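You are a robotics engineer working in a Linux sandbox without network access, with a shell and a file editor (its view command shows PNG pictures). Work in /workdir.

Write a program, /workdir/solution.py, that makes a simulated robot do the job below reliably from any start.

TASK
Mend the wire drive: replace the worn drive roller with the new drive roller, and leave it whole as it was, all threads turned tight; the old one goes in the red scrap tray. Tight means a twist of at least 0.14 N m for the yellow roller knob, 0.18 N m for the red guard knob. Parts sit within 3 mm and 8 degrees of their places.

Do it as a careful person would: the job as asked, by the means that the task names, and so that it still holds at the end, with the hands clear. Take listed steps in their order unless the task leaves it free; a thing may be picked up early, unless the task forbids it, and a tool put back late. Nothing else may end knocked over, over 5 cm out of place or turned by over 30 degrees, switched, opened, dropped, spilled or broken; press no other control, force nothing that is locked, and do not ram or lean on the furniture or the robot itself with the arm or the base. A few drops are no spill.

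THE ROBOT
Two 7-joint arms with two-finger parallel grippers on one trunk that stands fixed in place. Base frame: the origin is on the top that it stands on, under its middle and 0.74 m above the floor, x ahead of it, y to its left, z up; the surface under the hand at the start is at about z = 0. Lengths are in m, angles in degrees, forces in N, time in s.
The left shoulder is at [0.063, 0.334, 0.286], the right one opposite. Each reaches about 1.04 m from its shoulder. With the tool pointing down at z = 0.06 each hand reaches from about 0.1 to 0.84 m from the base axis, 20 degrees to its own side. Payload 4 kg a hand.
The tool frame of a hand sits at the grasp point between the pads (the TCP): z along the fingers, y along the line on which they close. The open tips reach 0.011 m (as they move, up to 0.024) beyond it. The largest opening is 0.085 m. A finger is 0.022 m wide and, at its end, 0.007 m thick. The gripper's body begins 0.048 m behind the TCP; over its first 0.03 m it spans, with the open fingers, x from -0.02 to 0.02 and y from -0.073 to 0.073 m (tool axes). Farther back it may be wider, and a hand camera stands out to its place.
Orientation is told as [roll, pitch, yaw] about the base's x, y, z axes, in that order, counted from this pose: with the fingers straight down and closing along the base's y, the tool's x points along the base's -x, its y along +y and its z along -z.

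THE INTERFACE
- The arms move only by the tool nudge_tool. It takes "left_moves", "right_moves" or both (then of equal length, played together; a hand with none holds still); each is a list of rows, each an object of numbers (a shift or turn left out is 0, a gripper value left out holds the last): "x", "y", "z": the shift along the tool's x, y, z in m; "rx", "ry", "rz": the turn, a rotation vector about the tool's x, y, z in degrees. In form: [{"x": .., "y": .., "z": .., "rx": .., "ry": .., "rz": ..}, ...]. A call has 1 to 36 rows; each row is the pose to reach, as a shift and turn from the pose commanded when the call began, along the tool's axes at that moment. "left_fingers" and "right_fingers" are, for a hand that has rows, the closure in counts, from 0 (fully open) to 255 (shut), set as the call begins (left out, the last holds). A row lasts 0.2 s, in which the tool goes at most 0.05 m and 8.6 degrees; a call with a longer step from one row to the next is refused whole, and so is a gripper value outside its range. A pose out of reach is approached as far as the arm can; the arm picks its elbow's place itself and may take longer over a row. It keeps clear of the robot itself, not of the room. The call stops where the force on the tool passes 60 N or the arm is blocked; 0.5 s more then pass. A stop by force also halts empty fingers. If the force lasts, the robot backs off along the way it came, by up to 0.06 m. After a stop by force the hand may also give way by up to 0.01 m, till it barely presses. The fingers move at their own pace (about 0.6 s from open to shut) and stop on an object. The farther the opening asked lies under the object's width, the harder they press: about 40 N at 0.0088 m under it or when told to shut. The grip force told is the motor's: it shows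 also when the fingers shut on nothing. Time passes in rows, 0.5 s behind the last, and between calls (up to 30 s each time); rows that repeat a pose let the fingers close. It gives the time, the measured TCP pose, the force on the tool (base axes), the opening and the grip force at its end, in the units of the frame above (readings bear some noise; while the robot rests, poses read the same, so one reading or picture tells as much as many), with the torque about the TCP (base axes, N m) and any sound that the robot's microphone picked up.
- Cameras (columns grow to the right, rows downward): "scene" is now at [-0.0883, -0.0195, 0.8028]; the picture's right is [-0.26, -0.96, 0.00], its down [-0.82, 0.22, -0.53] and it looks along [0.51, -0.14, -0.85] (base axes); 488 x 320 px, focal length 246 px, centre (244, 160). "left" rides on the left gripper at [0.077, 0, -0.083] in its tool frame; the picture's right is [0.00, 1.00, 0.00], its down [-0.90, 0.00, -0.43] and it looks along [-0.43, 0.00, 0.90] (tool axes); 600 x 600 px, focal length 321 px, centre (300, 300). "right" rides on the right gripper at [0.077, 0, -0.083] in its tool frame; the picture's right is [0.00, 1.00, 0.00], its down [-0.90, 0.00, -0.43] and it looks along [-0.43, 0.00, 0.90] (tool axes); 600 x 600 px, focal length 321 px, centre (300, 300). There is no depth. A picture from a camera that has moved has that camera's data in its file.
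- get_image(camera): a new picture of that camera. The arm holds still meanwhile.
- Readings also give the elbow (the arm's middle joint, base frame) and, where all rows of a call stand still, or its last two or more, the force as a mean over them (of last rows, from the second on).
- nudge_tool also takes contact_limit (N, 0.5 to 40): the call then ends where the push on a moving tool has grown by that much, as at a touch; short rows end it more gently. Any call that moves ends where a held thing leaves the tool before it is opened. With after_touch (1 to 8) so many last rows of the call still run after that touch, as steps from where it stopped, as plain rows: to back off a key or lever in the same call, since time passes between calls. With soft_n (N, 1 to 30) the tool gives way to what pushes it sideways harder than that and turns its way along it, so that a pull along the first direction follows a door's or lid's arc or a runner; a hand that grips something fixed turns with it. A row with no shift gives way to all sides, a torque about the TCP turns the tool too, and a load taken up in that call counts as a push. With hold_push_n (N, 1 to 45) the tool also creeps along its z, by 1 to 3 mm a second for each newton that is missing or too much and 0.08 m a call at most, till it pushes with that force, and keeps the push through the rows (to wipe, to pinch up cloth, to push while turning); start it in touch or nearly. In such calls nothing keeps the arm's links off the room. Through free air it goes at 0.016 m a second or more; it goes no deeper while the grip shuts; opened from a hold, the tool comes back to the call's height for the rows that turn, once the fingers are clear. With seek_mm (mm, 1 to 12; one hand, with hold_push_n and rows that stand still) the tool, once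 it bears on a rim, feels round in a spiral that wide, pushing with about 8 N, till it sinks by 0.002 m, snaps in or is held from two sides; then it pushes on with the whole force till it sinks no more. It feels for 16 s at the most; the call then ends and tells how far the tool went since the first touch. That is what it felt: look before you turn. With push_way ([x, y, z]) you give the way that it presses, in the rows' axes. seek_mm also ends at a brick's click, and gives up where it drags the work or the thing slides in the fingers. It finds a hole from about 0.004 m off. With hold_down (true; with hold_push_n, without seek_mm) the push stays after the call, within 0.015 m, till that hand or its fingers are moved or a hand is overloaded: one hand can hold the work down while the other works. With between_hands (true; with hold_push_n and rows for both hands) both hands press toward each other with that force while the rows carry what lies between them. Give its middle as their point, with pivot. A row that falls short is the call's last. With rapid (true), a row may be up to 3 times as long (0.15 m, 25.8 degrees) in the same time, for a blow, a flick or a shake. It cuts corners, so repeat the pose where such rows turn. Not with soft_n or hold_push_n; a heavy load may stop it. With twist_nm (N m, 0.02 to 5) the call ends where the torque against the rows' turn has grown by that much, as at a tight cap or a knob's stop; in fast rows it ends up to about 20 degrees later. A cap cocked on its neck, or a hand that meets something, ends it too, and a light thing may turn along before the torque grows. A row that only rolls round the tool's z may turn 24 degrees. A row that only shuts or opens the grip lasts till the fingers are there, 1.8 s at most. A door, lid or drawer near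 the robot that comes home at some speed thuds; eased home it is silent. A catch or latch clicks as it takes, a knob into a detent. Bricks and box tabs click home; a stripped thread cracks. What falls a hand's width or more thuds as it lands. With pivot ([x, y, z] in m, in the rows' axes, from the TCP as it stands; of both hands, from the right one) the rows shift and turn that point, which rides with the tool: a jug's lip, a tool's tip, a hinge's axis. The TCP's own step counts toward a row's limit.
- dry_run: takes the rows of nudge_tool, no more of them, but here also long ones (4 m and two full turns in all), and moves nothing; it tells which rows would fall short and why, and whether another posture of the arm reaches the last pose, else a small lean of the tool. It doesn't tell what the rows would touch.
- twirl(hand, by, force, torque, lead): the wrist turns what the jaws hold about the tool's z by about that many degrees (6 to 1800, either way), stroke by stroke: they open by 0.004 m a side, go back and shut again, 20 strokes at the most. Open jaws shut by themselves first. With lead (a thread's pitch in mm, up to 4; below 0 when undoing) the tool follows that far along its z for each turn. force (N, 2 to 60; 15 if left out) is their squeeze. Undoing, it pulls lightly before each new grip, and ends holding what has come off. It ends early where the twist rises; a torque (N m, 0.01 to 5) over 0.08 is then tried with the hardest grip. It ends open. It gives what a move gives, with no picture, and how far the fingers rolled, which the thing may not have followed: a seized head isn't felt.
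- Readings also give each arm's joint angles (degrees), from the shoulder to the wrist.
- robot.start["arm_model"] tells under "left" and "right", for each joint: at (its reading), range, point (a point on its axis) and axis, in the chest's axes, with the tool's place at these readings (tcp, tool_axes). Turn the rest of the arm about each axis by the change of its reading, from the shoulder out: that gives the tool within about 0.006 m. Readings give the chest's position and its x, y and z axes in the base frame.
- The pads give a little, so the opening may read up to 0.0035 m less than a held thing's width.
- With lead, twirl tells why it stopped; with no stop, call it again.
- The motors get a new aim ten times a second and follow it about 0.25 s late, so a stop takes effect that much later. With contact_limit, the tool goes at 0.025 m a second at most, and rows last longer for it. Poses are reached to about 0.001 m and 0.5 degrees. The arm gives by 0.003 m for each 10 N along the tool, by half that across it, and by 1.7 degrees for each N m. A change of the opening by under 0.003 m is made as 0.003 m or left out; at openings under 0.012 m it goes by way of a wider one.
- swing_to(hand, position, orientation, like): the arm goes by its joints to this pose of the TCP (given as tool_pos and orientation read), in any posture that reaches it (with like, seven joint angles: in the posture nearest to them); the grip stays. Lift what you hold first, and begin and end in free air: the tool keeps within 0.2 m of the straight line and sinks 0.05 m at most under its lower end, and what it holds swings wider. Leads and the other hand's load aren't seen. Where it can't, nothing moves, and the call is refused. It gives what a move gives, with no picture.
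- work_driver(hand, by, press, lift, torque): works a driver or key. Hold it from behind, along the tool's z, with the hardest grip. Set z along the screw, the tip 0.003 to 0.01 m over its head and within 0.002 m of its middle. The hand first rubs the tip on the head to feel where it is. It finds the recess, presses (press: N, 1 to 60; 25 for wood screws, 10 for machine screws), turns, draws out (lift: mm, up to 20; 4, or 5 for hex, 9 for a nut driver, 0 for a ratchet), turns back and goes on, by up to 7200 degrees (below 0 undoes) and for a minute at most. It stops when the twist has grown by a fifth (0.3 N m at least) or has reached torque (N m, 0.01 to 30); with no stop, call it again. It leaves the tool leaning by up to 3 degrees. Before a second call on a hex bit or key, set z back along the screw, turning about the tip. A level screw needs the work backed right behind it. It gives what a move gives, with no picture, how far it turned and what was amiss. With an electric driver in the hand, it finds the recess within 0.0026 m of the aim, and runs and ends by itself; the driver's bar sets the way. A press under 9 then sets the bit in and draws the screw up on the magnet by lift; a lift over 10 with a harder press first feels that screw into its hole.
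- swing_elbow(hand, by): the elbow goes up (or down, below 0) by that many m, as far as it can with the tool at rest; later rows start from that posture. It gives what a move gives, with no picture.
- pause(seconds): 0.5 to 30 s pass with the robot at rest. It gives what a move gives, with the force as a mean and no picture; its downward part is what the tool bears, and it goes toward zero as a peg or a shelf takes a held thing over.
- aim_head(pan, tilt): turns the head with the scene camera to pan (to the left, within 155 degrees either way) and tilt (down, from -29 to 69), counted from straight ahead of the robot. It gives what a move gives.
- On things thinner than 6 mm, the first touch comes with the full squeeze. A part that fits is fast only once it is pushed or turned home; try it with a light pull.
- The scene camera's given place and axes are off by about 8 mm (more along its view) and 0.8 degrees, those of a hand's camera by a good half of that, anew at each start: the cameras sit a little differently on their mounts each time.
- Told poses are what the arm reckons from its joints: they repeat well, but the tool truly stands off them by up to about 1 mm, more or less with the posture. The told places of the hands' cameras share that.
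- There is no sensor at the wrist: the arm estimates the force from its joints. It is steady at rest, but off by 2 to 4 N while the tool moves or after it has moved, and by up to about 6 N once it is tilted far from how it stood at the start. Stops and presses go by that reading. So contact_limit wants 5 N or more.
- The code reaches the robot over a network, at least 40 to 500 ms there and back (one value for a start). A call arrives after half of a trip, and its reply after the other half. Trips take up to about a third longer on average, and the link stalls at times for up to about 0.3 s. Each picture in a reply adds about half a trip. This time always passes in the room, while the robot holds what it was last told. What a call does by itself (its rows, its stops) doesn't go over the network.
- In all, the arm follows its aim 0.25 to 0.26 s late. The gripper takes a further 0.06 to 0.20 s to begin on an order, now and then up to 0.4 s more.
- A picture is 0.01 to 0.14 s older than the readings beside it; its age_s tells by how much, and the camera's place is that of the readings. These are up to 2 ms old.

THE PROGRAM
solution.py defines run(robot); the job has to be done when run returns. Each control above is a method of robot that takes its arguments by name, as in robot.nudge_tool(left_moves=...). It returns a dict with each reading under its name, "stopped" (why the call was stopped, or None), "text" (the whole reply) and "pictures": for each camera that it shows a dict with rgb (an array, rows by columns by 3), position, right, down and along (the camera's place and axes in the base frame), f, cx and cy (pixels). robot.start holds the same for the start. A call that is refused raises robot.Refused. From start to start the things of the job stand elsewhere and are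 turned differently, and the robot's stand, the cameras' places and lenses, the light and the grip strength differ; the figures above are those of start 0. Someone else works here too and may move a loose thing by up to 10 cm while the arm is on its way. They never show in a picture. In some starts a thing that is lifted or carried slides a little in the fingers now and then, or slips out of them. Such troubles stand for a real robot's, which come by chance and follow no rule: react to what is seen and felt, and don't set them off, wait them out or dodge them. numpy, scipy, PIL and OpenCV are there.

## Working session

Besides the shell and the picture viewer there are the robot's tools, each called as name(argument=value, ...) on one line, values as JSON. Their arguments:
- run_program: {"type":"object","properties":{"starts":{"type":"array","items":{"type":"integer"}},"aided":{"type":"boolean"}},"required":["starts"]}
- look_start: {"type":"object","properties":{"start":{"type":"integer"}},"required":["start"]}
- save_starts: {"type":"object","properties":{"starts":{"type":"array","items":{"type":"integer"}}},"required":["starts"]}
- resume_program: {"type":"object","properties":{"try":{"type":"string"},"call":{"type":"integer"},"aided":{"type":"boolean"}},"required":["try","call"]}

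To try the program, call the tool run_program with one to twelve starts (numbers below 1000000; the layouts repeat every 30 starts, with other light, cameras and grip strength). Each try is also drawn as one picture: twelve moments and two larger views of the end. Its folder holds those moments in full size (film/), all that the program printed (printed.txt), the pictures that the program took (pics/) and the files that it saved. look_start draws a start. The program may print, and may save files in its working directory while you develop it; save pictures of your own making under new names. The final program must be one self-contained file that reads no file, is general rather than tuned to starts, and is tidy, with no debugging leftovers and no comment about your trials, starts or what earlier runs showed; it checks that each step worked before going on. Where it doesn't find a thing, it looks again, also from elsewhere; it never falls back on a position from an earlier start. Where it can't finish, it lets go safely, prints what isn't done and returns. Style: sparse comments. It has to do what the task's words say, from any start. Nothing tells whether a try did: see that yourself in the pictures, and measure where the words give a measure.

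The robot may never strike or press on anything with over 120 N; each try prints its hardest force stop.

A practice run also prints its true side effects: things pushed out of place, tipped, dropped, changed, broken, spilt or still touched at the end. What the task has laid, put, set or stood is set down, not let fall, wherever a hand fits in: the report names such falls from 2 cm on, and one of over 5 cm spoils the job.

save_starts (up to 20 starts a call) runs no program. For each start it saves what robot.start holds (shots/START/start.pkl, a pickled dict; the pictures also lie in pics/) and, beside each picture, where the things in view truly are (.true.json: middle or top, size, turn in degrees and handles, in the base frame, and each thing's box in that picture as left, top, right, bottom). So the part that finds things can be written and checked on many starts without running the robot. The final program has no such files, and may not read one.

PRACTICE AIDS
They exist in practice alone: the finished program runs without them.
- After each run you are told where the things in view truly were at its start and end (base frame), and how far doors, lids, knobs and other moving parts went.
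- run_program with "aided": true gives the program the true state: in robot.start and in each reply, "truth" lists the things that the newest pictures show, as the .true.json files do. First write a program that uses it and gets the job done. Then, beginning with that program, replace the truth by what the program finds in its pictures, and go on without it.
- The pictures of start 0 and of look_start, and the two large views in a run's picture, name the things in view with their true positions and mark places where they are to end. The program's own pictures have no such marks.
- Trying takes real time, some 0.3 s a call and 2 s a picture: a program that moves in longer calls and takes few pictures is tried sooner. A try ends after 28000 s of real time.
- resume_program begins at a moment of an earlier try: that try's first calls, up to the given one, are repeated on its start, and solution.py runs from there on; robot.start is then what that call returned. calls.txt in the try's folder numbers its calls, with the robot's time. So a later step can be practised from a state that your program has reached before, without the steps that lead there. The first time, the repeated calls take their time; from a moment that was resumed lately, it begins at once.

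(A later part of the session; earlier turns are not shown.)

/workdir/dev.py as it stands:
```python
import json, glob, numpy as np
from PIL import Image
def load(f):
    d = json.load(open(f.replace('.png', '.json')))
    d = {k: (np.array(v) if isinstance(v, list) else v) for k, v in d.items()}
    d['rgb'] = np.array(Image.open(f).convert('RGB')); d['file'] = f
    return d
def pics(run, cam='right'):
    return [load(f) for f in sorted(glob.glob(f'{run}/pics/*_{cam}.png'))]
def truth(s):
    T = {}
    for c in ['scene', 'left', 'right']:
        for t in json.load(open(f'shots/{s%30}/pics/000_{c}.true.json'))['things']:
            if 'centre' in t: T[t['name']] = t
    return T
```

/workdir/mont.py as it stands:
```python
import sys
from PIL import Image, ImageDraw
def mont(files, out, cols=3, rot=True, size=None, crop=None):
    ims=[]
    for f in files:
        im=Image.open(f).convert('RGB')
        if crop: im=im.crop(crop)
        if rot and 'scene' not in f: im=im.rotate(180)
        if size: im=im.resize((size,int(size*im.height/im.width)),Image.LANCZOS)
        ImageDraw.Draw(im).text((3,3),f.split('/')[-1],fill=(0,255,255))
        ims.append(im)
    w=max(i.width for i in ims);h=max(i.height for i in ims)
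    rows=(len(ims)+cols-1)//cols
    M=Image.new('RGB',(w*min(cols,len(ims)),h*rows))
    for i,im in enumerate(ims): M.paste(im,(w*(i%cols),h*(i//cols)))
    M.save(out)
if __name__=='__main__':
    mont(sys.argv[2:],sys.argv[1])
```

```bash
cd /workdir && cat layouts.txt && cat t3.py && cat kin.py && ls runs
```

```text
0 L [0.5419, -0.0403, 0.3278] R [0.342, -0.3068, 0.3772] [-15.2, 58.0] 246 321 321 [-0.0883 -0.0195  0.8028]
     clear roller guard [0.325, -0.115, 0.108] [0.136, 0.054, 0.012] -90.0
     drive leaflet [0.517, -0.076, 0.133] [0.42, 0.193, 0.265] -96.0
     mains rocker [0.395, 0.205, 0.017] [0.024, 0.032, 0.034] -110.0
     new drive roller [0.244, -0.007, 0.006] [0.04, 0.04, 0.012] 36.0
     red guard knob [0.325, -0.06, 0.122] [0.027, 0.027, 0.017] -90.0
     red scrap tray [0.3, -0.34, 0.015] [0.1, 0.12, 0.03] -90.0
     worn drive roller [0.325, -0.115, 0.082] [0.04, 0.04, 0.012] -90.0
     yellow roller knob [0.325, -0.115, 0.097] [0.027, 0.027, 0.017] -90.0
1 L [0.542, -0.0366, 0.3313] R [0.4094, -0.4994, 0.357] [-12.1, 58.4] 222 321 321 [-0.0877 -0.0155  0.8024]
     blue pointer knob [0.367, 0.155, 0.011] [0.028, 0.028, 0.021] -130.0
     clear roller guard [0.375, -0.165, 0.108] [0.136, 0.054, 0.012] -90.0
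     drive leaflet [0.582, -0.155, 0.133] [0.42, 0.193, 0.265] -88.0
     green lamp lens [0.375, 0.23, 0.019] [0.016, 0.016, 0.03] -90.0
     mains rocker [0.445, 0.155, 0.017] [0.024, 0.032, 0.034] -110.0
     new drive roller [0.358, 0.024, 0.006] [0.04, 0.04, 0.012] -10.0
     red cable socket [0.29, 0.155, 0.017] [0.036, 0.036, 0.033] -90.0
     red guard knob [0.375, -0.11, 0.122] [0.027, 0.027, 0.017] -90.0
     red scrap tray [0.35, -0.39, 0.015] [0.1, 0.12, 0.03] -90.0
     worn drive roller [0.375, -0.165, 0.082] [0.04, 0.04, 0.012] -90.0
     yellow lamp lens [0.42, 0.23, 0.019] [0.016, 0.016, 0.03] -90.0
     yellow roller knob [0.375, -0.165, 0.097] [0.027, 0.027, 0.017] -90.0
2 L [0.459, -0.0303, 0.37] R [0.4201, -0.5907, 0.3473] [-45.3, 67.7] 245 321 321 [-0.1169 -0.0435  0.7913]
     blue pointer knob [0.367, 0.155, 0.011] [0.028, 0.028, 0.021] -130.0
     clear roller guard [0.375, -0.165, 0.108] [0.136, 0.054, 0.012] -90.0
     drive leaflet [0.599, -0.161, 0.133] [0.42, 0.193, 0.265] -88.0
     green lamp lens [0.375, 0.23, 0.019] [0.016, 0.016, 0.03] -90.0
     mains rocker [0.445, 0.155, 0.017] [0.024, 0.032, 0.034] -110.0
     new drive roller [0.259, -0.123, 0.006] [0.04, 0.04, 0.012] -98.0
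     red cable socket [0.29, 0.155, 0.017] [0.036, 0.036, 0.033] -90.0
     red guard knob [0.375, -0.11, 0.122] [0.027, 0.027, 0.017] -90.0
     red scrap tray [0.35, -0.39, 0.015] [0.1, 0.12, 0.03] -90.0
     worn drive roller [0.375, -0.165, 0.082] [0.04, 0.04, 0.012] -90.0
     yellow lamp lens [0.42, 0.23, 0.019] [0.016, 0.016, 0.03] -90.0
     yellow roller knob [0.375, -0.165, 0.097] [0.027, 0.027, 0.017] -90.0
3 L [0.4559, -0.0614, 0.3657] R [0.4042, -0.5839, 0.3543] [-51.3, 53.5] 196 321 321 [-0.11   -0.0623  0.8089]
     blue pointer knob [0.317, 0.155, 0.011] [0.028, 0.028, 0.021] -130.0
     clear roller guard [0.325, -0.165, 0.108] [0.136, 0.054, 0.012] -90.0
     drive leaflet [0.533, -0.179, 0.133] [0.42, 0.193, 0.265] -101.0
     mains rocker [0.395, 0.155, 0.017] [0.024, 0.032, 0.034] -110.0
     new drive roller [0.237, -0.081, 0.006] [0.04, 0.04, 0.012] 19.0
     red guard knob [0.325, -0.11, 0.122] [0.027, 0.027, 0.017] -90.0
     red scrap tray [0.3, -0.39, 0.015] [0.1, 0.12, 0.03] -90.0
     worn drive roller [0.325, -0.165, 0.082] [0.04, 0.04, 0.012] -90.0
     yellow roller knob [0.325, -0.165, 0.097] [0.027, 0.027, 0.017] -90.0
4 L [0.5413, 0.0451, 0.3483] R [0.474, -0.421, 0.3134] [-4.9, 68.5] 243 321 321 [-0.1001 -0.005   0.7906]
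     blue pointer knob [0.367, 0.205, 0.011] [0.028, 0.028, 0.021] -130.0
     clear roller guard [0.375, -0.115, 0.108] [0.136, 0.054, 0.012] -90.0
     drive leaflet [0.567, -0.091, 0.133] [0.42, 0.193, 0.265] -78.0
     green lamp lens [0.375, 0.28, 0.019] [0.016, 0.016, 0.03] -90.0
     mains rocker [0.445, 0.205, 0.017] [0.024, 0.032, 0.034] -110.0
     new drive roller [0.228, -0.032, 0.006] [0.04, 0.04, 0.012] 135.0
     red cable socket [0.29, 0.205, 0.017] [0.036, 0.036, 0.033] -90.0
     red guard knob [0.375, -0.06, 0.122] [0.027, 0.027, 0.017] -90.0
     red scrap tray [0.35, -0.34, 0.015] [0.1, 0.12, 0.03] -90.0
     worn drive roller [0.375, -0.115, 0.082] [0.04, 0.04, 0.012] -90.0
     yellow lamp lens [0.42, 0.28, 0.019] [0.016, 0.016, 0.03] -90.0
     yellow roller knob [0.375, -0.115, 0.097] [0.027, 0.027, 0.017] -90.0
5 L [0.5368, -0.084, 0.2866] R [0.4583, -0.4804, 0.3237] [-40.3, 68.8] 225 321 321 [-0.1144 -0.0386  0.7902]
     clear roller guard [0.275, -0.115, 0.108] [0.136, 0.054, 0.012] -90.0
     drive leaflet [0.478, -0.216, 0.133] [0.42, 0.193, 0.265] -89.0
     mains rocker [0.345, 0.205, 0.017] [0.024, 0.032, 0.034] -110.0
     new drive roller [0.198, -0.027, 0.006] [0.04, 0.04, 0.012] 173.0
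     red guard knob [0.275, -0.06, 0.122] [0.027, 0.027, 0.017] -90.0
     red scrap tray [0.25, -0.34, 0.015] [0.1, 0.12, 0.03] -90.0
     worn drive roller [0.275, -0.115, 0.082] [0.04, 0.04, 0.012] -90.0
     yellow roller knob [0.275, -0.115, 0.097] [0.027, 0.027, 0.017] -90.0
6 L [0.537, -0.0842, 0.3101] R [0.3594, -0.5135, 0.35] [-24.0, 68.8] 234 321 321 [-0.1054 -0.0243  0.7902]
     blue pointer knob [0.317, 0.155, 0.011] [0.028, 0.028, 0.021] -130.0
     clear roller guard [0.325, -0.165, 0.108] [0.136, 0.054, 0.012] -90.0
     drive leaflet [0.53, -0.126, 0.133] [0.42, 0.193, 0.265] -79.0
     mains rocker [0.395, 0.155, 0.017] [0.024, 0.032, 0.034] -110.0
     new drive roller [0.111, 0.005, 0.006] [0.04, 0.04, 0.012] -56.0
     red guard knob [0.325, -0.11, 0.122] [0.027, 0.027, 0.017] -90.0
     red scrap tray [0.3, -0.39, 0.015] [0.1, 0.12, 0.03] -90.0
     worn drive roller [0.325, -0.165, 0.082] [0.04, 0.04, 0.012] -90.0
     yellow roller knob [0.325, -0.165, 0.097] [0.027, 0.027, 0.017] -90.0
7 L [0.538, -0.0786, 0.286] R [0.4305, -0.4558, 0.3811] [-28.6, 59.8] 244 321 321 [-0.0966 -0.0345  0.8006]
     blue pointer knob [0.367, 0.155, 0.011] [0.028, 0.028, 0.021] -130.0
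     clear roller guard [0.375, -0.165, 0.108] [0.136, 0.054, 0.012] -90.0
     drive leaflet [0.597, -0.201, 0.133] [0.42, 0.193, 0.265] -95.0
     mains rocker [0.445, 0.155, 0.017] [0.024, 0.032, 0.034] -110.0
     new drive roller [0.292, -0.094, 0.006] [0.04, 0.04, 0.012] -164.0
     red cable socket [0.29, 0.155, 0.017] [0.036, 0.036, 0.033] -90.0
     red guard knob [0.375, -0.11, 0.122] [0.027, 0.027, 0.017] -90.0
     red scrap tray [0.35, -0.39, 0.015] [0.1, 0.12, 0.03] -90.0
     worn drive roller [0.375, -0.165, 0.082] [0.04, 0.04, 0.012] -90.0
     yellow roller knob [0.375, -0.165, 0.097] [0.027, 0.027, 0.017] -90.0
8 L [0.5427, -0.026, 0.3204] R [0.4649, -0.4388, 0.3233] [-6.1, 45.5] 205 321 321 [-0.0723 -0.0094  0.8206]
     blue pointer knob [0.367, 0.155, 0.011] [0.028, 0.028, 0.021] -130.0
     clear roller guard [0.375, -0.165, 0.108] [0.136, 0.054, 0.012] -90.0
     drive leaflet [0.628, -0.234, 0.133] [0.42, 0.193, 0.265] -90.0
     green lamp lens [0.375, 0.23, 0.019] [0.016, 0.016, 0.03] -90.0
     mains rocker [0.445, 0.155, 0.017] [0.024, 0.032, 0.034] -110.0
     new drive roller [0.39, -0.049, 0.006] [0.04, 0.04, 0.012] -178.0
     red cable socket [0.29, 0.155, 0.017] [0.036, 0.036, 0.033] -90.0
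     red guard knob [0.375, -0.11, 0.122] [0.027, 0.027, 0.017] -90.0
     red scrap tray [0.35, -0.39, 0.015] [0.1, 0.12, 0.03] -90.0
     worn drive roller [0.375, -0.165, 0.082] [0.04, 0.04, 0.012] -90.0
     yellow lamp lens [0.42, 0.23, 0.019] [0.016, 0.016, 0.03] -90.0
     yellow roller knob [0.375, -0.165, 0.097] [0.027, 0.027, 0.017] -90.0
9 L [0.5434, 0.0108, 0.3139] R [0.3382, -0.3115, 0.389] [-15.5, 67.0] 250 321 321 [-0.1    -0.0166  0.7921]
     blue pointer knob [0.317, 0.205, 0.011] [0.028, 0.028, 0.021] -130.0
     clear roller guard [0.325, -0.115, 0.108] [0.136, 0.054, 0.012] -90.0
     drive leaflet [0.509, -0.077, 0.133] [0.42, 0.193, 0.265] -90.0
     mains rocker [0.395, 0.205, 0.017] [0.024, 0.032, 0.034] -110.0
     new drive roller [0.127, 0.103, 0.006] [0.04, 0.04, 0.012] -112.0
     red guard knob [0.325, -0.06, 0.122] [0.027, 0.027, 0.017] -90.0
     red scrap tray [0.3, -0.34, 0.015] [0.1, 0.12, 0.03] -90.0
     worn drive roller [0.325, -0.115, 0.082] [0.04, 0.04, 0.012] -90.0
     yellow lamp lens [0.37, 0.28, 0.019] [0.016, 0.016, 0.03] -90.0
     yellow roller knob [0.325, -0.115, 0.097] [0.027, 0.027, 0.017] -90.0
10 L [0.3691, -0.0731, 0.3802] R [0.4048, -0.5636, 0.3758] [-40.0, 61.0] 226 321 321 [-0.1059 -0.0453  0.7991]
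     blue pointer knob [0.367, 0.155, 0.011] [0.028, 0.028, 0.021] -130.0
     clear roller guard [0.375, -0.165, 0.108] [0.136, 0.054, 0.012] -90.0
     drive leaflet [0.584, -0.186, 0.133] [0.42, 0.193, 0.265] -87.0
     mains rocker [0.445, 0.155, 0.017] [0.024, 0.032, 0.034] -110.0
     new drive roller [0.192, -0.15, 0.006] [0.04, 0.04, 0.012] 137.0
     red cable socket [0.29, 0.155, 0.017] [0.036, 0.036, 0.033] -90.0
     red guard knob [0.375, -0.11, 0.122] [0.027, 0.027, 0.017] -90.0
     red scrap tray [0.35, -0.39, 0.015] [0.1, 0.12, 0.03] -90.0
     worn drive roller [0.375, -0.165, 0.082] [0.04, 0.04, 0.012] -90.0
     yellow roller knob [0.375, -0.165, 0.097] [0.027, 0.027, 0.017] -90.0
11 L [0.4588, -0.0277, 0.3927] R [0.4129, -0.4256, 0.3376] [-39.2, 63.0] 190 321 321 [-0.1073 -0.0429  0.7967]
     clear roller guard [0.325, -0.115, 0.108] [0.136, 0.054, 0.012] -90.0
     drive leaflet [0.548, -0.114, 0.133] [0.42, 0.193, 0.265] -94.0
     mains rocker [0.395, 0.205, 0.017] [0.024, 0.032, 0.034] -110.0
     new drive roller [0.219, 0.025, 0.006] [0.04, 0.04, 0.012] -111.0
     red guard knob [0.325, -0.06, 0.122] [0.027, 0.027, 0.017] -90.0
     red scrap tray [0.3, -0.34, 0.015] [0.1, 0.12, 0.03] -90.0
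     worn drive roller [0.325, -0.115, 0.082] [0.04, 0.04, 0.012] -90.0
     yellow roller knob [0.325, -0.115, 0.097] [0.027, 0.027, 0.017] -90.0
12 L [0.4549, 0.0719, 0.4056] R [0.4732, -0.4898, 0.3555] [-13.4, 58.6] 211 321 321 [-0.0884 -0.0171  0.802 ]
     blue pointer knob [0.367, 0.205, 0.011] [0.028, 0.028, 0.021] -130.0
     clear roller guard [0.375, -0.115, 0.108] [0.136, 0.054, 0.012] -90.0
     drive leaflet [0.614, -0.203, 0.133] [0.42, 0.193, 0.265] -91.0
     green lamp lens [0.375, 0.28, 0.019] [0.016, 0.016, 0.03] -90.0
     mains rocker [0.445, 0.205, 0.017] [0.024, 0.032, 0.034] -110.0
     new drive roller [0.389, -0.001, 0.006] [0.04, 0.04, 0.012] 106.0
     red cable socket [0.29, 0.205, 0.017] [0.036, 0.036, 0.033] -90.0
     red guard knob [0.375, -0.06, 0.122] [0.027, 0.027, 0.017] -90.0
     red scrap tray [0.35, -0.34, 0.015] [0.1, 0.12, 0.03] -90.0
     worn drive roller [0.375, -0.115, 0.082] [0.04, 0.04, 0.012] -90.0
     yellow lamp lens [0.42, 0.28, 0.019] [0.016, 0.016, 0.03] -90.0
     yellow roller knob [0.375, -0.115, 0.097] [0.027, 0.027, 0.017] -90.0
13 L [0.5422, -0.0271, 0.2864] R [0.4666, -0.493, 0.3544] [-11.9, 60.5] 204 321 321 [-0.0903 -0.0147  0.7997]
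     blue pointer knob [0.317, 0.205, 0.011] [0.028, 0.028, 0.021] -130.0
     clear roller guard [0.325, -0.115, 0.108] [0.136, 0.054, 0.012] -90.0
     drive leaflet [0.56, -0.144, 0.133] [0.42, 0.193, 0.265] -90.0
     mains rocker [0.395, 0.205, 0.017] [0.024, 0.032, 0.034] -110.0
     new drive roller [0.35, 0.052, 0.006] [0.04, 0.04, 0.012] 179.0
     red guard knob [0.325, -0.06, 0.122] [0.027, 0.027, 0.017] -90.0
     red scrap tray [0.3, -0.34, 0.015] [0.1, 0.12, 0.03] -90.0
     yellow roller knob [0.325, -0.115, 0.097] [0.027, 0.027, 0.017] -90.0
14 L [0.5429, -0.0117, 0.3301] R [0.4102, -0.4912, 0.322] [-40.9, 67.9] 201 321 321 [-0.1139 -0.0399  0.7912]
     clear roller guard [0.275, -0.165, 0.108] [0.136, 0.054, 0.012] -90.0
     drive leaflet [0.461, -0.247, 0.133] [0.42, 0.193, 0.265] -88.0
     mains rocker [0.345, 0.155, 0.017] [0.024, 0.032, 0.034] -110.0
     new drive roller [0.304, 0.021, 0.006] [0.04, 0.04, 0.012] 127.0
     red guard knob [0.275, -0.11, 0.122] [0.027, 0.027, 0.017] -90.0
     red scrap tray [0.25, -0.39, 0.015] [0.1, 0.12, 0.03] -90.0
     yellow roller knob [0.275, -0.165, 0.097] [0.027, 0.027, 0.017] -90.0
15 L [0.4577, -0.0439, 0.3688] R [0.4546, -0.475, 0.3486] [-36.0, 68.8] 247 321 321 [-0.1117 -0.035   0.7902]
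     clear roller guard [0.275, -0.115, 0.108] [0.136, 0.054, 0.012] -90.0
     drive leaflet [0.497, -0.103, 0.133] [0.42, 0.193, 0.265] -94.0
     mains rocker [0.345, 0.205, 0.017] [0.024, 0.032, 0.034] -110.0
     new drive roller [0.194, 0.028, 0.006] [0.04, 0.04, 0.012] 100.0
     red guard knob [0.275, -0.06, 0.122] [0.027, 0.027, 0.017] -90.0
     red scrap tray [0.25, -0.34, 0.015] [0.1, 0.12, 0.03] -90.0
     worn drive roller [0.275, -0.115, 0.082] [0.04, 0.04, 0.012] -90.0
     yellow roller knob [0.275, -0.115, 0.097] [0.027, 0.027, 0.017] -90.0
16 L [0.543, -0.025, 0.2862] R [0.3852, -0.4462, 0.3267] [-40.1, 60.9] 199 321 321 [-0.106  -0.0455  0.7991]
     blue pointer knob [0.267, 0.155, 0.011] [0.028, 0.028, 0.021] -130.0
     clear roller guard [0.275, -0.165, 0.108] [0.136, 0.054, 0.012] -90.0
     drive leaflet [0.476, -0.167, 0.133] [0.42, 0.193, 0.265] -95.0
     mains rocker [0.345, 0.155, 0.017] [0.024, 0.032, 0.034] -110.0
     new drive roller [0.188, -0.032, 0.006] [0.04, 0.04, 0.012] -53.0
     red guard knob [0.275, -0.11, 0.122] [0.027, 0.027, 0.017] -90.0
     red scrap tray [0.25, -0.39, 0.015] [0.1, 0.12, 0.03] -90.0
     worn drive roller [0.275, -0.165, 0.082] [0.04, 0.04, 0.012] -90.0
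     yellow roller knob [0.275, -0.165, 0.097] [0.027, 0.027, 0.017] -90.0
17 L [0.4596, -0.0106, 0.3984] R [0.3492, -0.4819, 0.4074] [-42.4, 63.0] 184 321 321 [-0.11   -0.0457  0.7966]
     clear roller guard [0.275, -0.165, 0.108] [0.136, 0.054, 0.012] -90.0
     drive leaflet [0.456, -0.235, 0.133] [0.42, 0.193, 0.265] -89.0
     mains rocker [0.345, 0.155, 0.017] [0.024, 0.032, 0.034] -110.0
     new drive roller [0.135, -0.036, 0.006] [0.04, 0.04, 0.012] 127.0
     red guard knob [0.275, -0.11, 0.122] [0.027, 0.027, 0.017] -90.0
     red scrap tray [0.25, -0.39, 0.015] [0.1, 0.12, 0.03] -90.0
     worn drive roller [0.275, -0.165, 0.082] [0.04, 0.04, 0.012] -90.0
     yellow roller knob [0.275, -0.165, 0.097] [0.027, 0.027, 0.017] -90.0
18 L [0.5385, 0.0725, 0.3507] R [0.3261, -0.3233, 0.4095] [-15.5, 60.4] 231 321 321 [-0.0912 -0.019   0.7997]
     blue pointer knob [0.317, 0.205, 0.011] [0.028, 0.028, 0.021] -130.0
     clear roller guard [0.325, -0.115, 0.108] [0.136, 0.054, 0.012] -90.0
     drive leaflet [0.531, -0.194, 0.133] [0.42, 0.193, 0.265] -82.0
     green lamp lens [0.325, 0.28, 0.019] [0.016, 0.016, 0.03] -90.0
     mains rocker [0.395, 0.205, 0.017] [0.024, 0.032, 0.034] -110.0
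     new drive roller [0.335, 0.121, 0.006] [0.04, 0.04, 0.012] 148.0
     red guard knob [0.325, -0.06, 0.122] [0.027, 0.027, 0.017] -90.0
     red scrap tray [0.3, -0.34, 0.015] [0.1, 0.12, 0.03] -90.0
     worn drive roller [0.325, -0.115, 0.082] [0.04, 0.04, 0.012] -90.0
     yellow lamp lens [0.37, 0.28, 0.019] [0.016, 0.016, 0.03] -90.0
     yellow roller knob [0.325, -0.115, 0.097] [0.027, 0.027, 0.017] -90.0
19 L [0.5373, -0.0837, 0.2863] R [0.302, -0.4513, 0.4066] [-47.0, 61.9] 218 321 321 [-0.1127 -0.0507  0.798 ]
     clear roller guard [0.275, -0.165, 0.108] [0.136, 0.054, 0.012] -90.0
     drive leaflet [0.502, -0.221, 0.133] [0.42, 0.193, 0.265] -97.0
     mains rocker [0.345, 0.155, 0.017] [0.024, 0.032, 0.034] -110.0
     new drive roller [0.259, -0.029, 0.006] [0.04, 0.04, 0.012] 173.0
     red guard knob [0.275, -0.11, 0.122] [0.027, 0.027, 0.017] -90.0
     red scrap tray [0.25, -0.39, 0.015] [0.1, 0.12, 0.03] -90.0
     worn drive roller [0.275, -0.165, 0.082] [0.04, 0.04, 0.012] -90.0
     yellow roller knob [0.275, -0.165, 0.097] [0.027, 0.027, 0.017] -90.0
20 L [0.5432, -0.0196, 0.3288] R [0.3821, -0.4972, 0.3869] [-48.3, 68.8] 247 321 321 [-0.1203 -0.0446  0.7902]
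     blue pointer knob [0.317, 0.155, 0.011] [0.028, 0.028, 0.021] -130.0
     clear roller guard [0.325, -0.165, 0.108] [0.136, 0.054, 0.012] -90.0
     drive leaflet [0.535, -0.183, 0.133] [0.42, 0.193, 0.265] -89.0
     mains rocker [0.395, 0.155, 0.017] [0.024, 0.032, 0.034] -110.0
     new drive roller [0.172, -0.037, 0.006] [0.04, 0.04, 0.012] 33.0
     red guard knob [0.325, -0.11, 0.122] [0.027, 0.027, 0.017] -90.0
     red scrap tray [0.3, -0.39, 0.015] [0.1, 0.12, 0.03] -90.0
     worn drive roller [0.325, -0.165, 0.082] [0.04, 0.04, 0.012] -90.0
     yellow lamp lens [0.37, 0.23, 0.019] [0.016, 0.016, 0.03] -90.0
     yellow roller knob [0.325, -0.165, 0.097] [0.027, 0.027, 0.017] -90.0
21 L [0.458, 0.0504, 0.4055] R [0.4734, -0.4471, 0.3731] [-14.3, 68.8] 206 321 321 [-0.1021 -0.0147  0.7903]
     blue pointer knob [0.317, 0.205, 0.011] [0.028, 0.028, 0.021] -130.0
     clear roller guard [0.325, -0.115, 0.108] [0.136, 0.054, 0.012] -90.0
     drive leaflet [0.519, -0.143, 0.133] [0.42, 0.193, 0.265] -81.0
     mains rocker [0.395, 0.205, 0.017] [0.024, 0.032, 0.034] -110.0
     new drive roller [0.239, 0.102, 0.006] [0.04, 0.04, 0.012] -137.0
     red guard knob [0.325, -0.06, 0.122] [0.027, 0.027, 0.017] -90.0
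     red scrap tray [0.3, -0.34, 0.015] [0.1, 0.12, 0.03] -90.0
     worn drive roller [0.325, -0.115, 0.082] [0.04, 0.04, 0.012] -90.0
     yellow roller knob [0.325, -0.115, 0.097] [0.027, 0.027, 0.017] -90.0
22 L [0.5432, -0.0219, 0.2858] R [0.4635, -0.3955, 0.3187] [-46.3, 68.8] 202 321 321 [-0.1188 -0.0431  0.7902]
     blue pointer knob [0.317, 0.205, 0.011] [0.028, 0.028, 0.021] -130.0
     clear roller guard [0.325, -0.115, 0.108] [0.136, 0.054, 0.012] -90.0
     drive leaflet [0.56, -0.094, 0.133] [0.42, 0.193, 0.265] -90.0
     mains rocker [0.395, 0.205, 0.017] [0.024, 0.032, 0.034] -110.0
     new drive roller [0.252, -0.006, 0.006] [0.04, 0.04, 0.012] 68.0
     red guard knob [0.325, -0.06, 0.122] [0.027, 0.027, 0.017] -90.0
     red scrap tray [0.3, -0.34, 0.015] [0.1, 0.12, 0.03] -90.0
     worn drive roller [0.325, -0.115, 0.082] [0.04, 0.04, 0.012] -90.0
     yellow roller knob [0.325, -0.115, 0.097] [0.027, 0.027, 0.017] -90.0
23 L [0.4597, -0.024, 0.3792] R [0.478, -0.3886, 0.3222] [-18.9, 65.0] 194 321 321 [-0.0984 -0.021   0.7943]
     clear roller guard [0.325, -0.115, 0.108] [0.136, 0.054, 0.012] -90.0
     drive leaflet [0.515, -0.058, 0.133] [0.42, 0.193, 0.265] -79.0
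     mains rocker [0.395, 0.205, 0.017] [0.024, 0.032, 0.034] -110.0
     new drive roller [0.183, 0.076, 0.006] [0.04, 0.04, 0.012] -22.0
     red guard knob [0.325, -0.06, 0.122] [0.027, 0.027, 0.017] -90.0
     red scrap tray [0.3, -0.34, 0.015] [0.1, 0.12, 0.03] -90.0
     worn drive roller [0.325, -0.115, 0.082] [0.04, 0.04, 0.012] -90.0
     yellow roller knob [0.325, -0.115, 0.097] [0.027, 0.027, 0.017] -90.0
24 L [0.4598, 0.0189, 0.3953] R [0.3797, -0.499, 0.4112] [-44.8, 52.1] 183 321 321 [-0.1022 -0.0574  0.8109]
     blue pointer knob [0.367, 0.155, 0.011] [0.028, 0.028, 0.021] -130.0
     clear roller guard [0.375, -0.165, 0.108] [0.136, 0.054, 0.012] -90.0
     drive leaflet [0.585, -0.179, 0.133] [0.42, 0.193, 0.265] -89.0
     green lamp lens [0.375, 0.23, 0.019] [0.016, 0.016, 0.03] -90.0
     mains rocker [0.445, 0.155, 0.017] [0.024, 0.032, 0.034] -110.0
     new drive roller [0.296, -0.021, 0.006] [0.04, 0.04, 0.012] 27.0
     panel fuse [0.33, 0.23, 0.023] [0.01, 0.01, 0.038] 180.0
     red cable socket [0.29, 0.155, 0.017] [0.036, 0.036, 0.033] -90.0
     red guard knob [0.375, -0.11, 0.122] [0.027, 0.027, 0.017] -90.0
     red scrap tray [0.35, -0.39, 0.015] [0.1, 0.12, 0.03] -90.0
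     worn drive roller [0.375, -0.165, 0.082] [0.04, 0.04, 0.012] -90.0
     yellow lamp lens [0.42, 0.23, 0.019] [0.016, 0.016, 0.03] -90.0
     yellow roller knob [0.375, -0.165, 0.097] [0.027, 0.027, 0.017] -90.0
25 L [0.4587, 0.0289, 0.3996] R [0.4406, -0.4333, 0.3068] [-31.8, 68.8] 194 321 321 [-0.1092 -0.0315  0.7902]
     clear roller guard [0.325, -0.115, 0.108] [0.136, 0.054, 0.012] -90.0
     drive leaflet [0.544, -0.188, 0.133] [0.42, 0.193, 0.265] -86.0
     mains rocker [0.395, 0.205, 0.017] [0.024, 0.032, 0.034] -110.0
     new drive roller [0.244, -0.059, 0.006] [0.04, 0.04, 0.012] -4.0
     red guard knob [0.325, -0.06, 0.122] [0.027, 0.027, 0.017] -90.0
     red scrap tray [0.3, -0.34, 0.015] [0.1, 0.12, 0.03] -90.0
     worn drive roller [0.325, -0.115, 0.082] [0.04, 0.04, 0.012] -90.0
     yellow roller knob [0.325, -0.115, 0.097] [0.027, 0.027, 0.017] -90.0
26 L [0.5434, 0.0171, 0.3488] R [0.4153, -0.4693, 0.4116] [-23.0, 60.2] 214 321 321 [-0.0941 -0.028   0.7999]
     blue pointer knob [0.317, 0.205, 0.011] [0.028, 0.028, 0.021] -130.0
     clear roller guard [0.325, -0.115, 0.108] [0.136, 0.054, 0.012] -90.0
     drive leaflet [0.528, -0.138, 0.133] [0.42, 0.193, 0.265] -85.0
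     mains rocker [0.395, 0.205, 0.017] [0.024, 0.032, 0.034] -110.0
     new drive roller [0.366, 0.013, 0.006] [0.04, 0.04, 0.012] 59.0
     red guard knob [0.325, -0.06, 0.122] [0.027, 0.027, 0.017] -90.0
     red scrap tray [0.3, -0.34, 0.015] [0.1, 0.12, 0.03] -90.0
     worn drive roller [0.325, -0.115, 0.082] [0.04, 0.04, 0.012] -90.0
     yellow roller knob [0.325, -0.115, 0.097] [0.027, 0.027, 0.017] -90.0
27 L [0.4539, -0.0735, 0.3827] R [0.4758, -0.5176, 0.3151] [-23.5, 60.9] 238 321 321 [-0.0952 -0.0282  0.7992]
     blue pointer knob [0.367, 0.155, 0.011] [0.028, 0.028, 0.021] -130.0
     clear roller guard [0.375, -0.165, 0.108] [0.136, 0.054, 0.012] -90.0
     drive leaflet [0.579, -0.12, 0.133] [0.42, 0.193, 0.265] -88.0
     mains rocker [0.445, 0.155, 0.017] [0.024, 0.032, 0.034] -110.0
     new drive roller [0.238, -0.062, 0.006] [0.04, 0.04, 0.012] -60.0
     red guard knob [0.375, -0.11, 0.122] [0.027, 0.027, 0.017] -90.0
     red scrap tray [0.35, -0.39, 0.015] [0.1, 0.12, 0.03] -90.0
     worn drive roller [0.375, -0.165, 0.082] [0.04, 0.04, 0.012] -90.0
     yellow roller knob [0.375, -0.165, 0.097] [0.027, 0.027, 0.017] -90.0
28 L [0.5422, 0.0388, 0.3268] R [0.3567, -0.29, 0.4063] [-11.3, 60.3] 240 321 321 [-0.0899 -0.014   0.8   ]
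     blue pointer knob [0.317, 0.205, 0.011] [0.028, 0.028, 0.021] -130.0
     clear roller guard [0.325, -0.115, 0.108] [0.136, 0.054, 0.012] -90.0
     drive leaflet [0.513, -0.084, 0.133] [0.42, 0.193, 0.265] -82.0
     mains rocker [0.395, 0.205, 0.017] [0.024, 0.032, 0.034] -110.0
     new drive roller [0.317, 0.056, 0.006] [0.04, 0.04, 0.012] 15.0
     red guard knob [0.325, -0.06, 0.122] [0.027, 0.027, 0.017] -90.0
     red scrap tray [0.3, -0.34, 0.015] [0.1, 0.12, 0.03] -90.0
     worn drive roller [0.325, -0.115, 0.082] [0.04, 0.04, 0.012] -90.0
     yellow lamp lens [0.37, 0.28, 0.019] [0.016, 0.016, 0.03] -90.0
     yellow roller knob [0.325, -0.115, 0.097] [0.027, 0.027, 0.017] -90.0
29 L [0.4596, -0.0197, 0.3726] R [0.4122, -0.4726, 0.393] [-38.9, 58.7] 217 321 321 [-0.1027 -0.0463  0.802 ]
     blue pointer knob [0.367, 0.205, 0.011] [0.028, 0.028, 0.021] -130.0
     clear roller guard [0.375, -0.115, 0.108] [0.136, 0.054, 0.012] -90.0
     drive leaflet [0.579, -0.096, 0.133] [0.42, 0.193, 0.265] -83.0
     mains rocker [0.445, 0.205, 0.017] [0.024, 0.032, 0.034] -110.0
     new drive roller [0.254, -0.092, 0.006] [0.04, 0.04, 0.012] 121.0
     red guard knob [0.375, -0.06, 0.122] [0.027, 0.027, 0.017] -90.0
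     red scrap tray [0.35, -0.34, 0.015] [0.1, 0.12, 0.03] -90.0
     worn drive roller [0.375, -0.115, 0.082] [0.04, 0.04, 0.012] -90.0
     yellow roller knob [0.375, -0.115, 0.097] [0.027, 0.027, 0.017] -90.0
import sys; sys.path.insert(0,'.')
exec(open('src/10_vision.py').read())
from dev import *
import pickle
np.set_printoptions(precision=2,suppress=True,linewidth=170)
m=pickle.load(open('mounts.pkl','rb'))
off={3:(1.4,0.1),6:(-1.46,0),10:(-1.7,-0.1),17:(-0.2,-0.9),22:(-1,0.9)}
for s in (3,6,10,17,22):
    T=truth(s); V=[View(p,m[s]) for p in pics(f'runs/011_start{s}')[1:11]]
    D=np.array(T['yellow roller knob']['centre'][:2])+np.array(off[s])*1e-3
    x0=np.r_[m[s],D+[0,0.055],D,D,np.pi/2,np.pi/2,0, 0.0137,0.005,0.015,0.0129,0.017,0.07, Guard.size]
    def setup(x):
        Knob.rings=np.array([[x[15],x[16]],[x[15],x[17]],[x[18],x[19]]]); Knob.flute=x[20]; Guard.size=x[21:26]
        return [(RED,Pose([*x[6:8],0.114],turn(UP*x[12]))),(YELLOW,Pose([*x[8:10],0.088],turn(UP*x[13]))),(GUARD,Pose([*x[10:12],0.102],turn(UP*x[14])))]
    x=x0.copy()
    for reach in (3,2,1.5,1.5,1.5):
        E=[]
        for v in V:
            v.correct(x)
            E.append([find_edges(v,mo,po,reach) for mo,po in setup(x)])
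        def res(x):
            out=[]
            S=setup(x)
            for v,es in zip(V,E):
                v.correct(x)
                for (mo,po),e in zip(S,es):
                    P,_=mo.outline(v,po)
                    if len(P)!=len(e[0]) or np.abs(P-e[0]).max()>0.003:
                        P=e[0] if len(P)!=len(e[0]) else np.where((np.abs(P-e[0]).max(1)>0.003)[:,None],e[0],P)
                    out.append(miss(v,po,(P,)+e[1:])[e[3]])
            return np.concatenate(out+[(x[15:]-x0[15:])/np.r_[[1e-3]*5,0.1,[1e-3]*5]])
        r=least_squares(res,x,loss='cauchy',f_scale=0.4,x_scale=np.r_[[1e-3]*12,.05,.05,.01,[1e-3]*5,.05,[1e-3]*5],max_nfev=5); x=r.x
    Dt=np.array(T['yellow roller knob']['centre'][:2])
    print(s,x[:3]*1e3,np.degrees(x[3:6]),(x[6:12]-np.r_[Dt+[0,0.055],Dt,Dt])*1e3,np.degrees(x[12:15]),'\n    ',x[15:21]*1e3,x[21:]*1e3,'mad',np.median(abs(r.fun)))
    m[s]=x[:6]
pickle.dump(m,open('mounts2.pkl','wb'))
import numpy as np, pickle
from scipy.spatial.transform import Rotation as Rot
from lib0 import rmat
class Kin:
    def __init__(s, start, side):
        m = start['arm_model'][side]
        C, c = np.array(start['chest axes']).T, np.array(start['chest position'])
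        s.q0 = np.radians(m['at']); s.lim = np.radians(m['range'])
        s.pt = np.array(m['point']) @ C.T + c
        s.ax = np.array(m['axis']) @ C.T; s.ax /= np.linalg.norm(s.ax,axis=1)[:,None]
        s.tcp = C @ m['tcp'] + c; s.Rt = C @ np.array(m['tool_axes']).T
    def fk(s, q):
        R, t = np.eye(3), np.zeros(3); P, A = [], []
        Q = Rot.from_rotvec(s.ax * (q - s.q0)[:, None]).as_matrix()
        for i in range(7):
            P.append(R @ s.pt[i] + t); A.append(R @ s.ax[i])
            t = t + R @ (s.pt[i] - Q[i] @ s.pt[i]); R = R @ Q[i]
        return R @ s.tcp + t, R @ s.Rt, np.array(P), np.array(A)
    def ik(s, p, R, q, fix=2):
        q = np.array(q, float)
        for _ in range(100):
            t, M, P, A = s.fk(q)
            e = np.r_[p - t, 0.3*Rot.from_matrix(R @ M.T).as_rotvec()]
            if np.linalg.norm(e) < 1e-4: return q
            J = np.vstack([np.cross(A, t - P).T, 0.3*A.T]); J[:, fix] = 0
            d = J.T @ np.linalg.solve(J @ J.T + 1e-4 * np.eye(6), e)
            q = q + d * min(1, 0.4 / np.abs(d).max())
        return None
if __name__=='__main__':
    st = pickle.load(open('shots/0/start.pkl','rb'))
    np.set_printoptions(precision=1,suppress=True)
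    for side,seed in (('right',[30,20,0,110,0,50,-100]),('left',[60,20,0,110,0,50,100])):
        K=Kin(st,side)
        for p in [(0.325,-0.115,0.14),(0.275,-0.165,0.10),(0.375,-0.06,0.14),(0.25,-0.34,0.03),(0.28,-0.34,0.03),(0.35,-0.39,0.03),(0.192,-0.15,0.03),(0.111,0.005,0.03),(0.127,0.103,0.03),(0.335,0.121,0.03)]:
            for yaw in (0,90,-90):
                q=K.ik(np.array(p),rmat([0,0,yaw]),np.radians(seed))
                if yaw==0: print(side,p,None if q is None else (np.degrees(q)+180)%360-180,end=' ')
                else: print(yaw,None if q is None else round((np.degrees(q[6])+180)%360-180),end=' ')
            print()
002_start1
004_start0
005_start0
006_start0
007_start0
008_start0
009_start0
010_start0
011_start10
011_start14
011_start17
011_start22
011_start3
011_start6
```

```bash
cd /workdir && cat solution.py; ls runs/007_start0 runs/007_start0/pics | head -150; cat runs/008_start0/calls.txt | head -150
```

```text
import numpy as np
from scipy.spatial.transform import Rotation as Rot
R0 = np.diag([-1.0, 1.0, -1.0])
def rmat(rpy):
    return Rot.from_euler('xyz', rpy, degrees=True).as_matrix() @ R0
def counts(w): return int(np.clip(round(255*(1-w/0.0853)),0,255))
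class Arm:
    def __init__(s, robot, side):
        s.robot, s.side, s.r = robot, side, robot.start
        s.n=0
    @property
    def p(s): return np.array(s.r[s.side + '_tool_pos'])
    @property
    def R(s): return rmat(s.r[s.side + '_orientation'])
    def rows(s, p, R, step=0.04, turn=8.0, hold=0):
        d = s.R.T @ (np.array(p) - s.p)
        w = Rot.from_matrix(s.R.T @ R).as_rotvec(degrees=True)
        n = int(max(1, np.ceil(np.linalg.norm(d) / step), np.ceil(np.linalg.norm(w) / turn)))
        rows = [dict(zip(('x','y','z','rx','ry','rz'), map(float, np.r_[d, w] * (i + 1) / n))) for i in range(n)]
        return rows + [rows[-1]] * hold
    def go(s, p, rpy=(0,0,0), step=0.04, turn=8.0, hold=0, fingers=None, **kw):
        R = rmat(rpy)
        rows = s.rows(p, R, step, turn, hold)
        return s.nudge(rows,fingers,**kw)
    def nudge(s,rows,fingers=None,**kw):
        if fingers is not None: kw[s.side + '_fingers'] = fingers
        s.r = s.robot.nudge_tool(**{s.side + '_moves': rows}, **kw)
        s.say('go')
        return s.r
    def grip(s,c): return s.nudge([{}],c)
    def call(s,name,**kw):
        s.r=getattr(s.robot,name)(hand=s.side,**kw); s.say(name); return s.r
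    def say(s, tag):
        r, k = s.r, s.side
        print(tag, r['t'], r[k+'_tool_pos'], r[k+'_orientation'], 'F', r[k+'_ft_force'], 'T', r[k+'_ft_torque'], 'w', r[k+'_width'], r[k+'_grasp_force'], 'J', [round(a) for a in r[k+'_joint angles']], r['stopped'])
        for l in r['text'].split('\n'):
            if not l.startswith(('t:','left_','right_','chest','head pan','left joints','right joints')): print('    |',l)
    def pic(s,*names):
        r=s.robot.get_image(camera=s.side)
        for t in r.get('truth',[]):
            if any(n in t['name'] for n in names) and 'centre' in t: print('    truth',t['name'],t['centre'],t['yaw'],t['tilt'])
        return r['pictures'][s.side]
def run(robot):
    T={t['name']:t for t in robot.start['truth'] if 'centre' in t}
    D=np.array(T['worn drive roller']['centre']); D[2]=0
    N=np.array(T['new drive roller']['centre']); N[2]=0
    L, A = Arm(robot,'left'), Arm(robot,'right')
    L.go([0.38,0.33,0.40])
    robot.aim_head(pan=-15,tilt=62)
    robot.get_image(camera='scene')
    A.call('swing_to',position=[D[0],D[1],0.32],orientation=[0,0,0],like=[39,15,0,100,0,60,141])
    K=D+[0,0.055,0]
    for p,yaw in (((0,-0.055,0.28),0),((0,0,0.22),0),((0,0,0.155),0),((0,0,0.155),-90),((0,0,0.155),-180),((0,0,0.24),-180),((0,-0.06,0.20),-135),((0,0,0.24),-90),((0,-0.055,0.155),-90),((0.03,-0.055,0.17),0)):
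        if yaw==-180: yaw=-179
        A.go(K+p,(0,0,yaw),hold=2); A.pic()
    A.go([0.27,0.0,0.30],(0,0,0),hold=1); A.pic()
    A.go([0.30,-0.25,0.30],(0,0,0),hold=1); A.pic()
    A.go([0.27,0.0,0.30],(0,0,-90),hold=1); A.pic()
    tgt=N+[0,0,0.17]
    r=robot.dry_run(right_moves=A.rows(tgt,rmat((0,0,-90)))+A.rows(N+[0,0,0.025],rmat((0,0,-90)),step=0.1,turn=100)[-1:])
    print({k:v for k,v in r.items() if k!='truth'})
    A.go(tgt,(0,0,-90),hold=1); A.pic()
    for k in range(4):
        A.go(tgt,(0,0,-90),hold=1)
    for k in range(3):
        A.nudge([{'x':0.0002}]*2)
    A.call('swing_elbow',by=0.3)
runs/007_start0:
calls.txt
film
film.png
pics
printed.txt
solution.py

runs/007_start0/pics:
039_right.json
039_right.png
043_right.json
043_right.png
045_right.json
045_right.png
047_right.json
047_right.png
049_right.json
049_right.png
053_right.json
053_right.png
055_right.json
055_right.png
059_right.json
059_right.png
062_right.json
062_right.png
064_right.json
064_right.png
067_right.json
067_right.png
070_right.json
070_right.png
073_right.json
073_right.png
075_right.json
075_right.png
080_right.json
080_right.png
083_right.json
083_right.png
085_right.json
085_right.png
087_right.json
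087_right.png
1 2.8 s nudge_tool
2 6.8 s swing_to
3 9.8 s nudge_tool
4 9.8 s get_image
5 11.5 s nudge_tool
6 11.6 s get_image
7 12.8 s nudge_tool
8 12.9 s get_image
9 48.4 s twirl
10 48.5 s get_image
11 85.8 s twirl
12 85.9 s get_image
13 154.8 s twirl
14 154.9 s get_image
15 223.5 s twirl
16 223.6 s get_image
17 242.7 s twirl
18 242.7 s get_image
19 244.0 s nudge_tool
20 244.1 s get_image
21 247.1 s nudge_tool
22 247.2 s get_image
23 248.8 s nudge_tool
24 250.2 s nudge_tool
25 251.8 s nudge_tool
26 251.9 s get_image
27 252.9 s nudge_tool
28 254.4 s nudge_tool
29 254.4 s get_image
30 258.2 s swing_to
31 259.4 s nudge_tool
32 259.5 s get_image
33 261.5 s nudge_tool
34 261.6 s get_image
35 263.4 s nudge_tool
36 263.4 s get_image
37 265.6 s nudge_tool
38 265.7 s get_image
39 266.6 s nudge_tool
40 268.1 s nudge_tool
41 269.5 s nudge_tool
42 269.6 s get_image
43 271.4 s nudge_tool
44 271.4 s get_image
45 272.5 s nudge_tool
46 273.4 s nudge_tool
47 273.5 s get_image
48 274.7 s nudge_tool
49 276.6 s nudge_tool
50 276.7 s get_image
51 280.0 s nudge_tool
52 280.0 s get_image
53 347.7 s twirl
54 347.8 s get_image
55 417.1 s twirl
56 417.2 s get_image
57 484.2 s twirl
58 484.3 s get_image
59 485.5 s nudge_tool
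60 485.6 s get_image
61 488.7 s nudge_tool
62 490.1 s nudge_tool
63 491.5 s nudge_tool
64 492.9 s nudge_tool
65 493.0 s get_image
66 494.3 s nudge_tool
67 495.6 s nudge_tool
68 495.7 s get_image
69 497.2 s nudge_tool
70 497.2 s get_image
71 498.3 s nudge_tool
72 498.4 s get_image
73 500.4 s nudge_tool
74 502.1 s nudge_tool
75 502.2 s get_image
76 504.0 s nudge_tool
77 504.1 s get_image
78 505.2 s nudge_tool
79 507.7 s nudge_tool
80 507.8 s get_image
81 510.0 s nudge_tool
82 512.0 s nudge_tool
83 512.1 s get_image
84 513.2 s nudge_tool
85 514.6 s nudge_tool
86 514.8 s get_image
87 519.8 s swing_to
88 521.0 s nudge_tool
89 521.1 s get_image
90 522.3 s nudge_tool
91 524.3 s nudge_tool
92 525.9 s nudge_tool
93 526.0 s get_image
94 528.0 s nudge_tool
95 529.5 s nudge_tool
96 529.6 s get_image
97 531.1 s nudge_tool
98 533.2 s nudge_tool
99 534.4 s nudge_tool
100 534.5 s get_image
101 537.5 s nudge_tool
102 537.6 s get_image
```

View /workdir/start0/pics/000_scene.png

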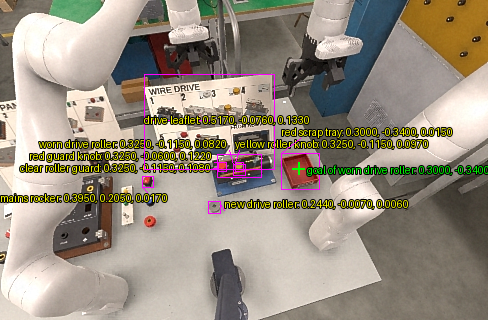

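```bash
cd /workdir && python -c "
from mont import mont
import glob
f=sorted(glob.glob('runs/007_start0/pics/*_right.png'))
mont(f[:9],'view/a.png',cols=3,size=500)
mont(f[9:18],'view/b.png',cols=3,size=500)
f=sorted(glob.glob('runs/008_start0/pics/*_right.png'))
print(f)
mont(f[:9],'view/c.png',cols=3,size=500)
"; ls runs/005_start0/pics runs/006_start0/pics runs/009_start0/pics runs/010_start0/pics | grep png
```

```text
['runs/008_start0/pics/088_right.png', 'runs/008_start0/pics/091_right.png', 'runs/008_start0/pics/093_right.png', 'runs/008_start0/pics/096_right.png', 'runs/008_start0/pics/100_right.png', 'runs/008_start0/pics/103_right.png', 'runs/008_start0/pics/106_right.png', 'runs/008_start0/pics/110_right.png', 'runs/008_start0/pics/113_right.png', 'runs/008_start0/pics/117_right.png', 'runs/008_start0/pics/120_right.png']
000_left.png
000_right.png
000_scene.png
005_right.png
007_right.png
010_right.png
013_right.png
016_right.png
019_right.png
020_right.png
023_right.png
026_right.png
028_right.png
030_right.png
034_right.png
037_right.png
121_right.png
124_right.png
130_right.png
134_right.png
137_right.png
140_right.png
143_right.png
146_right.png
147_right.png
151_right.png
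153_right.png
155_right.png
157_right.png
159_right.png
161_right.png
163_right.png
165_right.png
167_right.png
169_right.png
171_right.png
173_right.png
175_right.png
177_right.png
180_right.png
182_right.png
184_right.png
186_right.png
188_right.png
190_right.png
192_right.png
194_right.png
196_right.png
198_right.png
200_right.png
202_right.png
204_right.png
206_right.png
208_right.png
210_right.png
212_right.png
214_right.png
216_right.png
218_right.png
220_right.png
222_right.png
224_right.png
226_right.png
228_right.png
230_right.png
232_right.png
235_right.png
```

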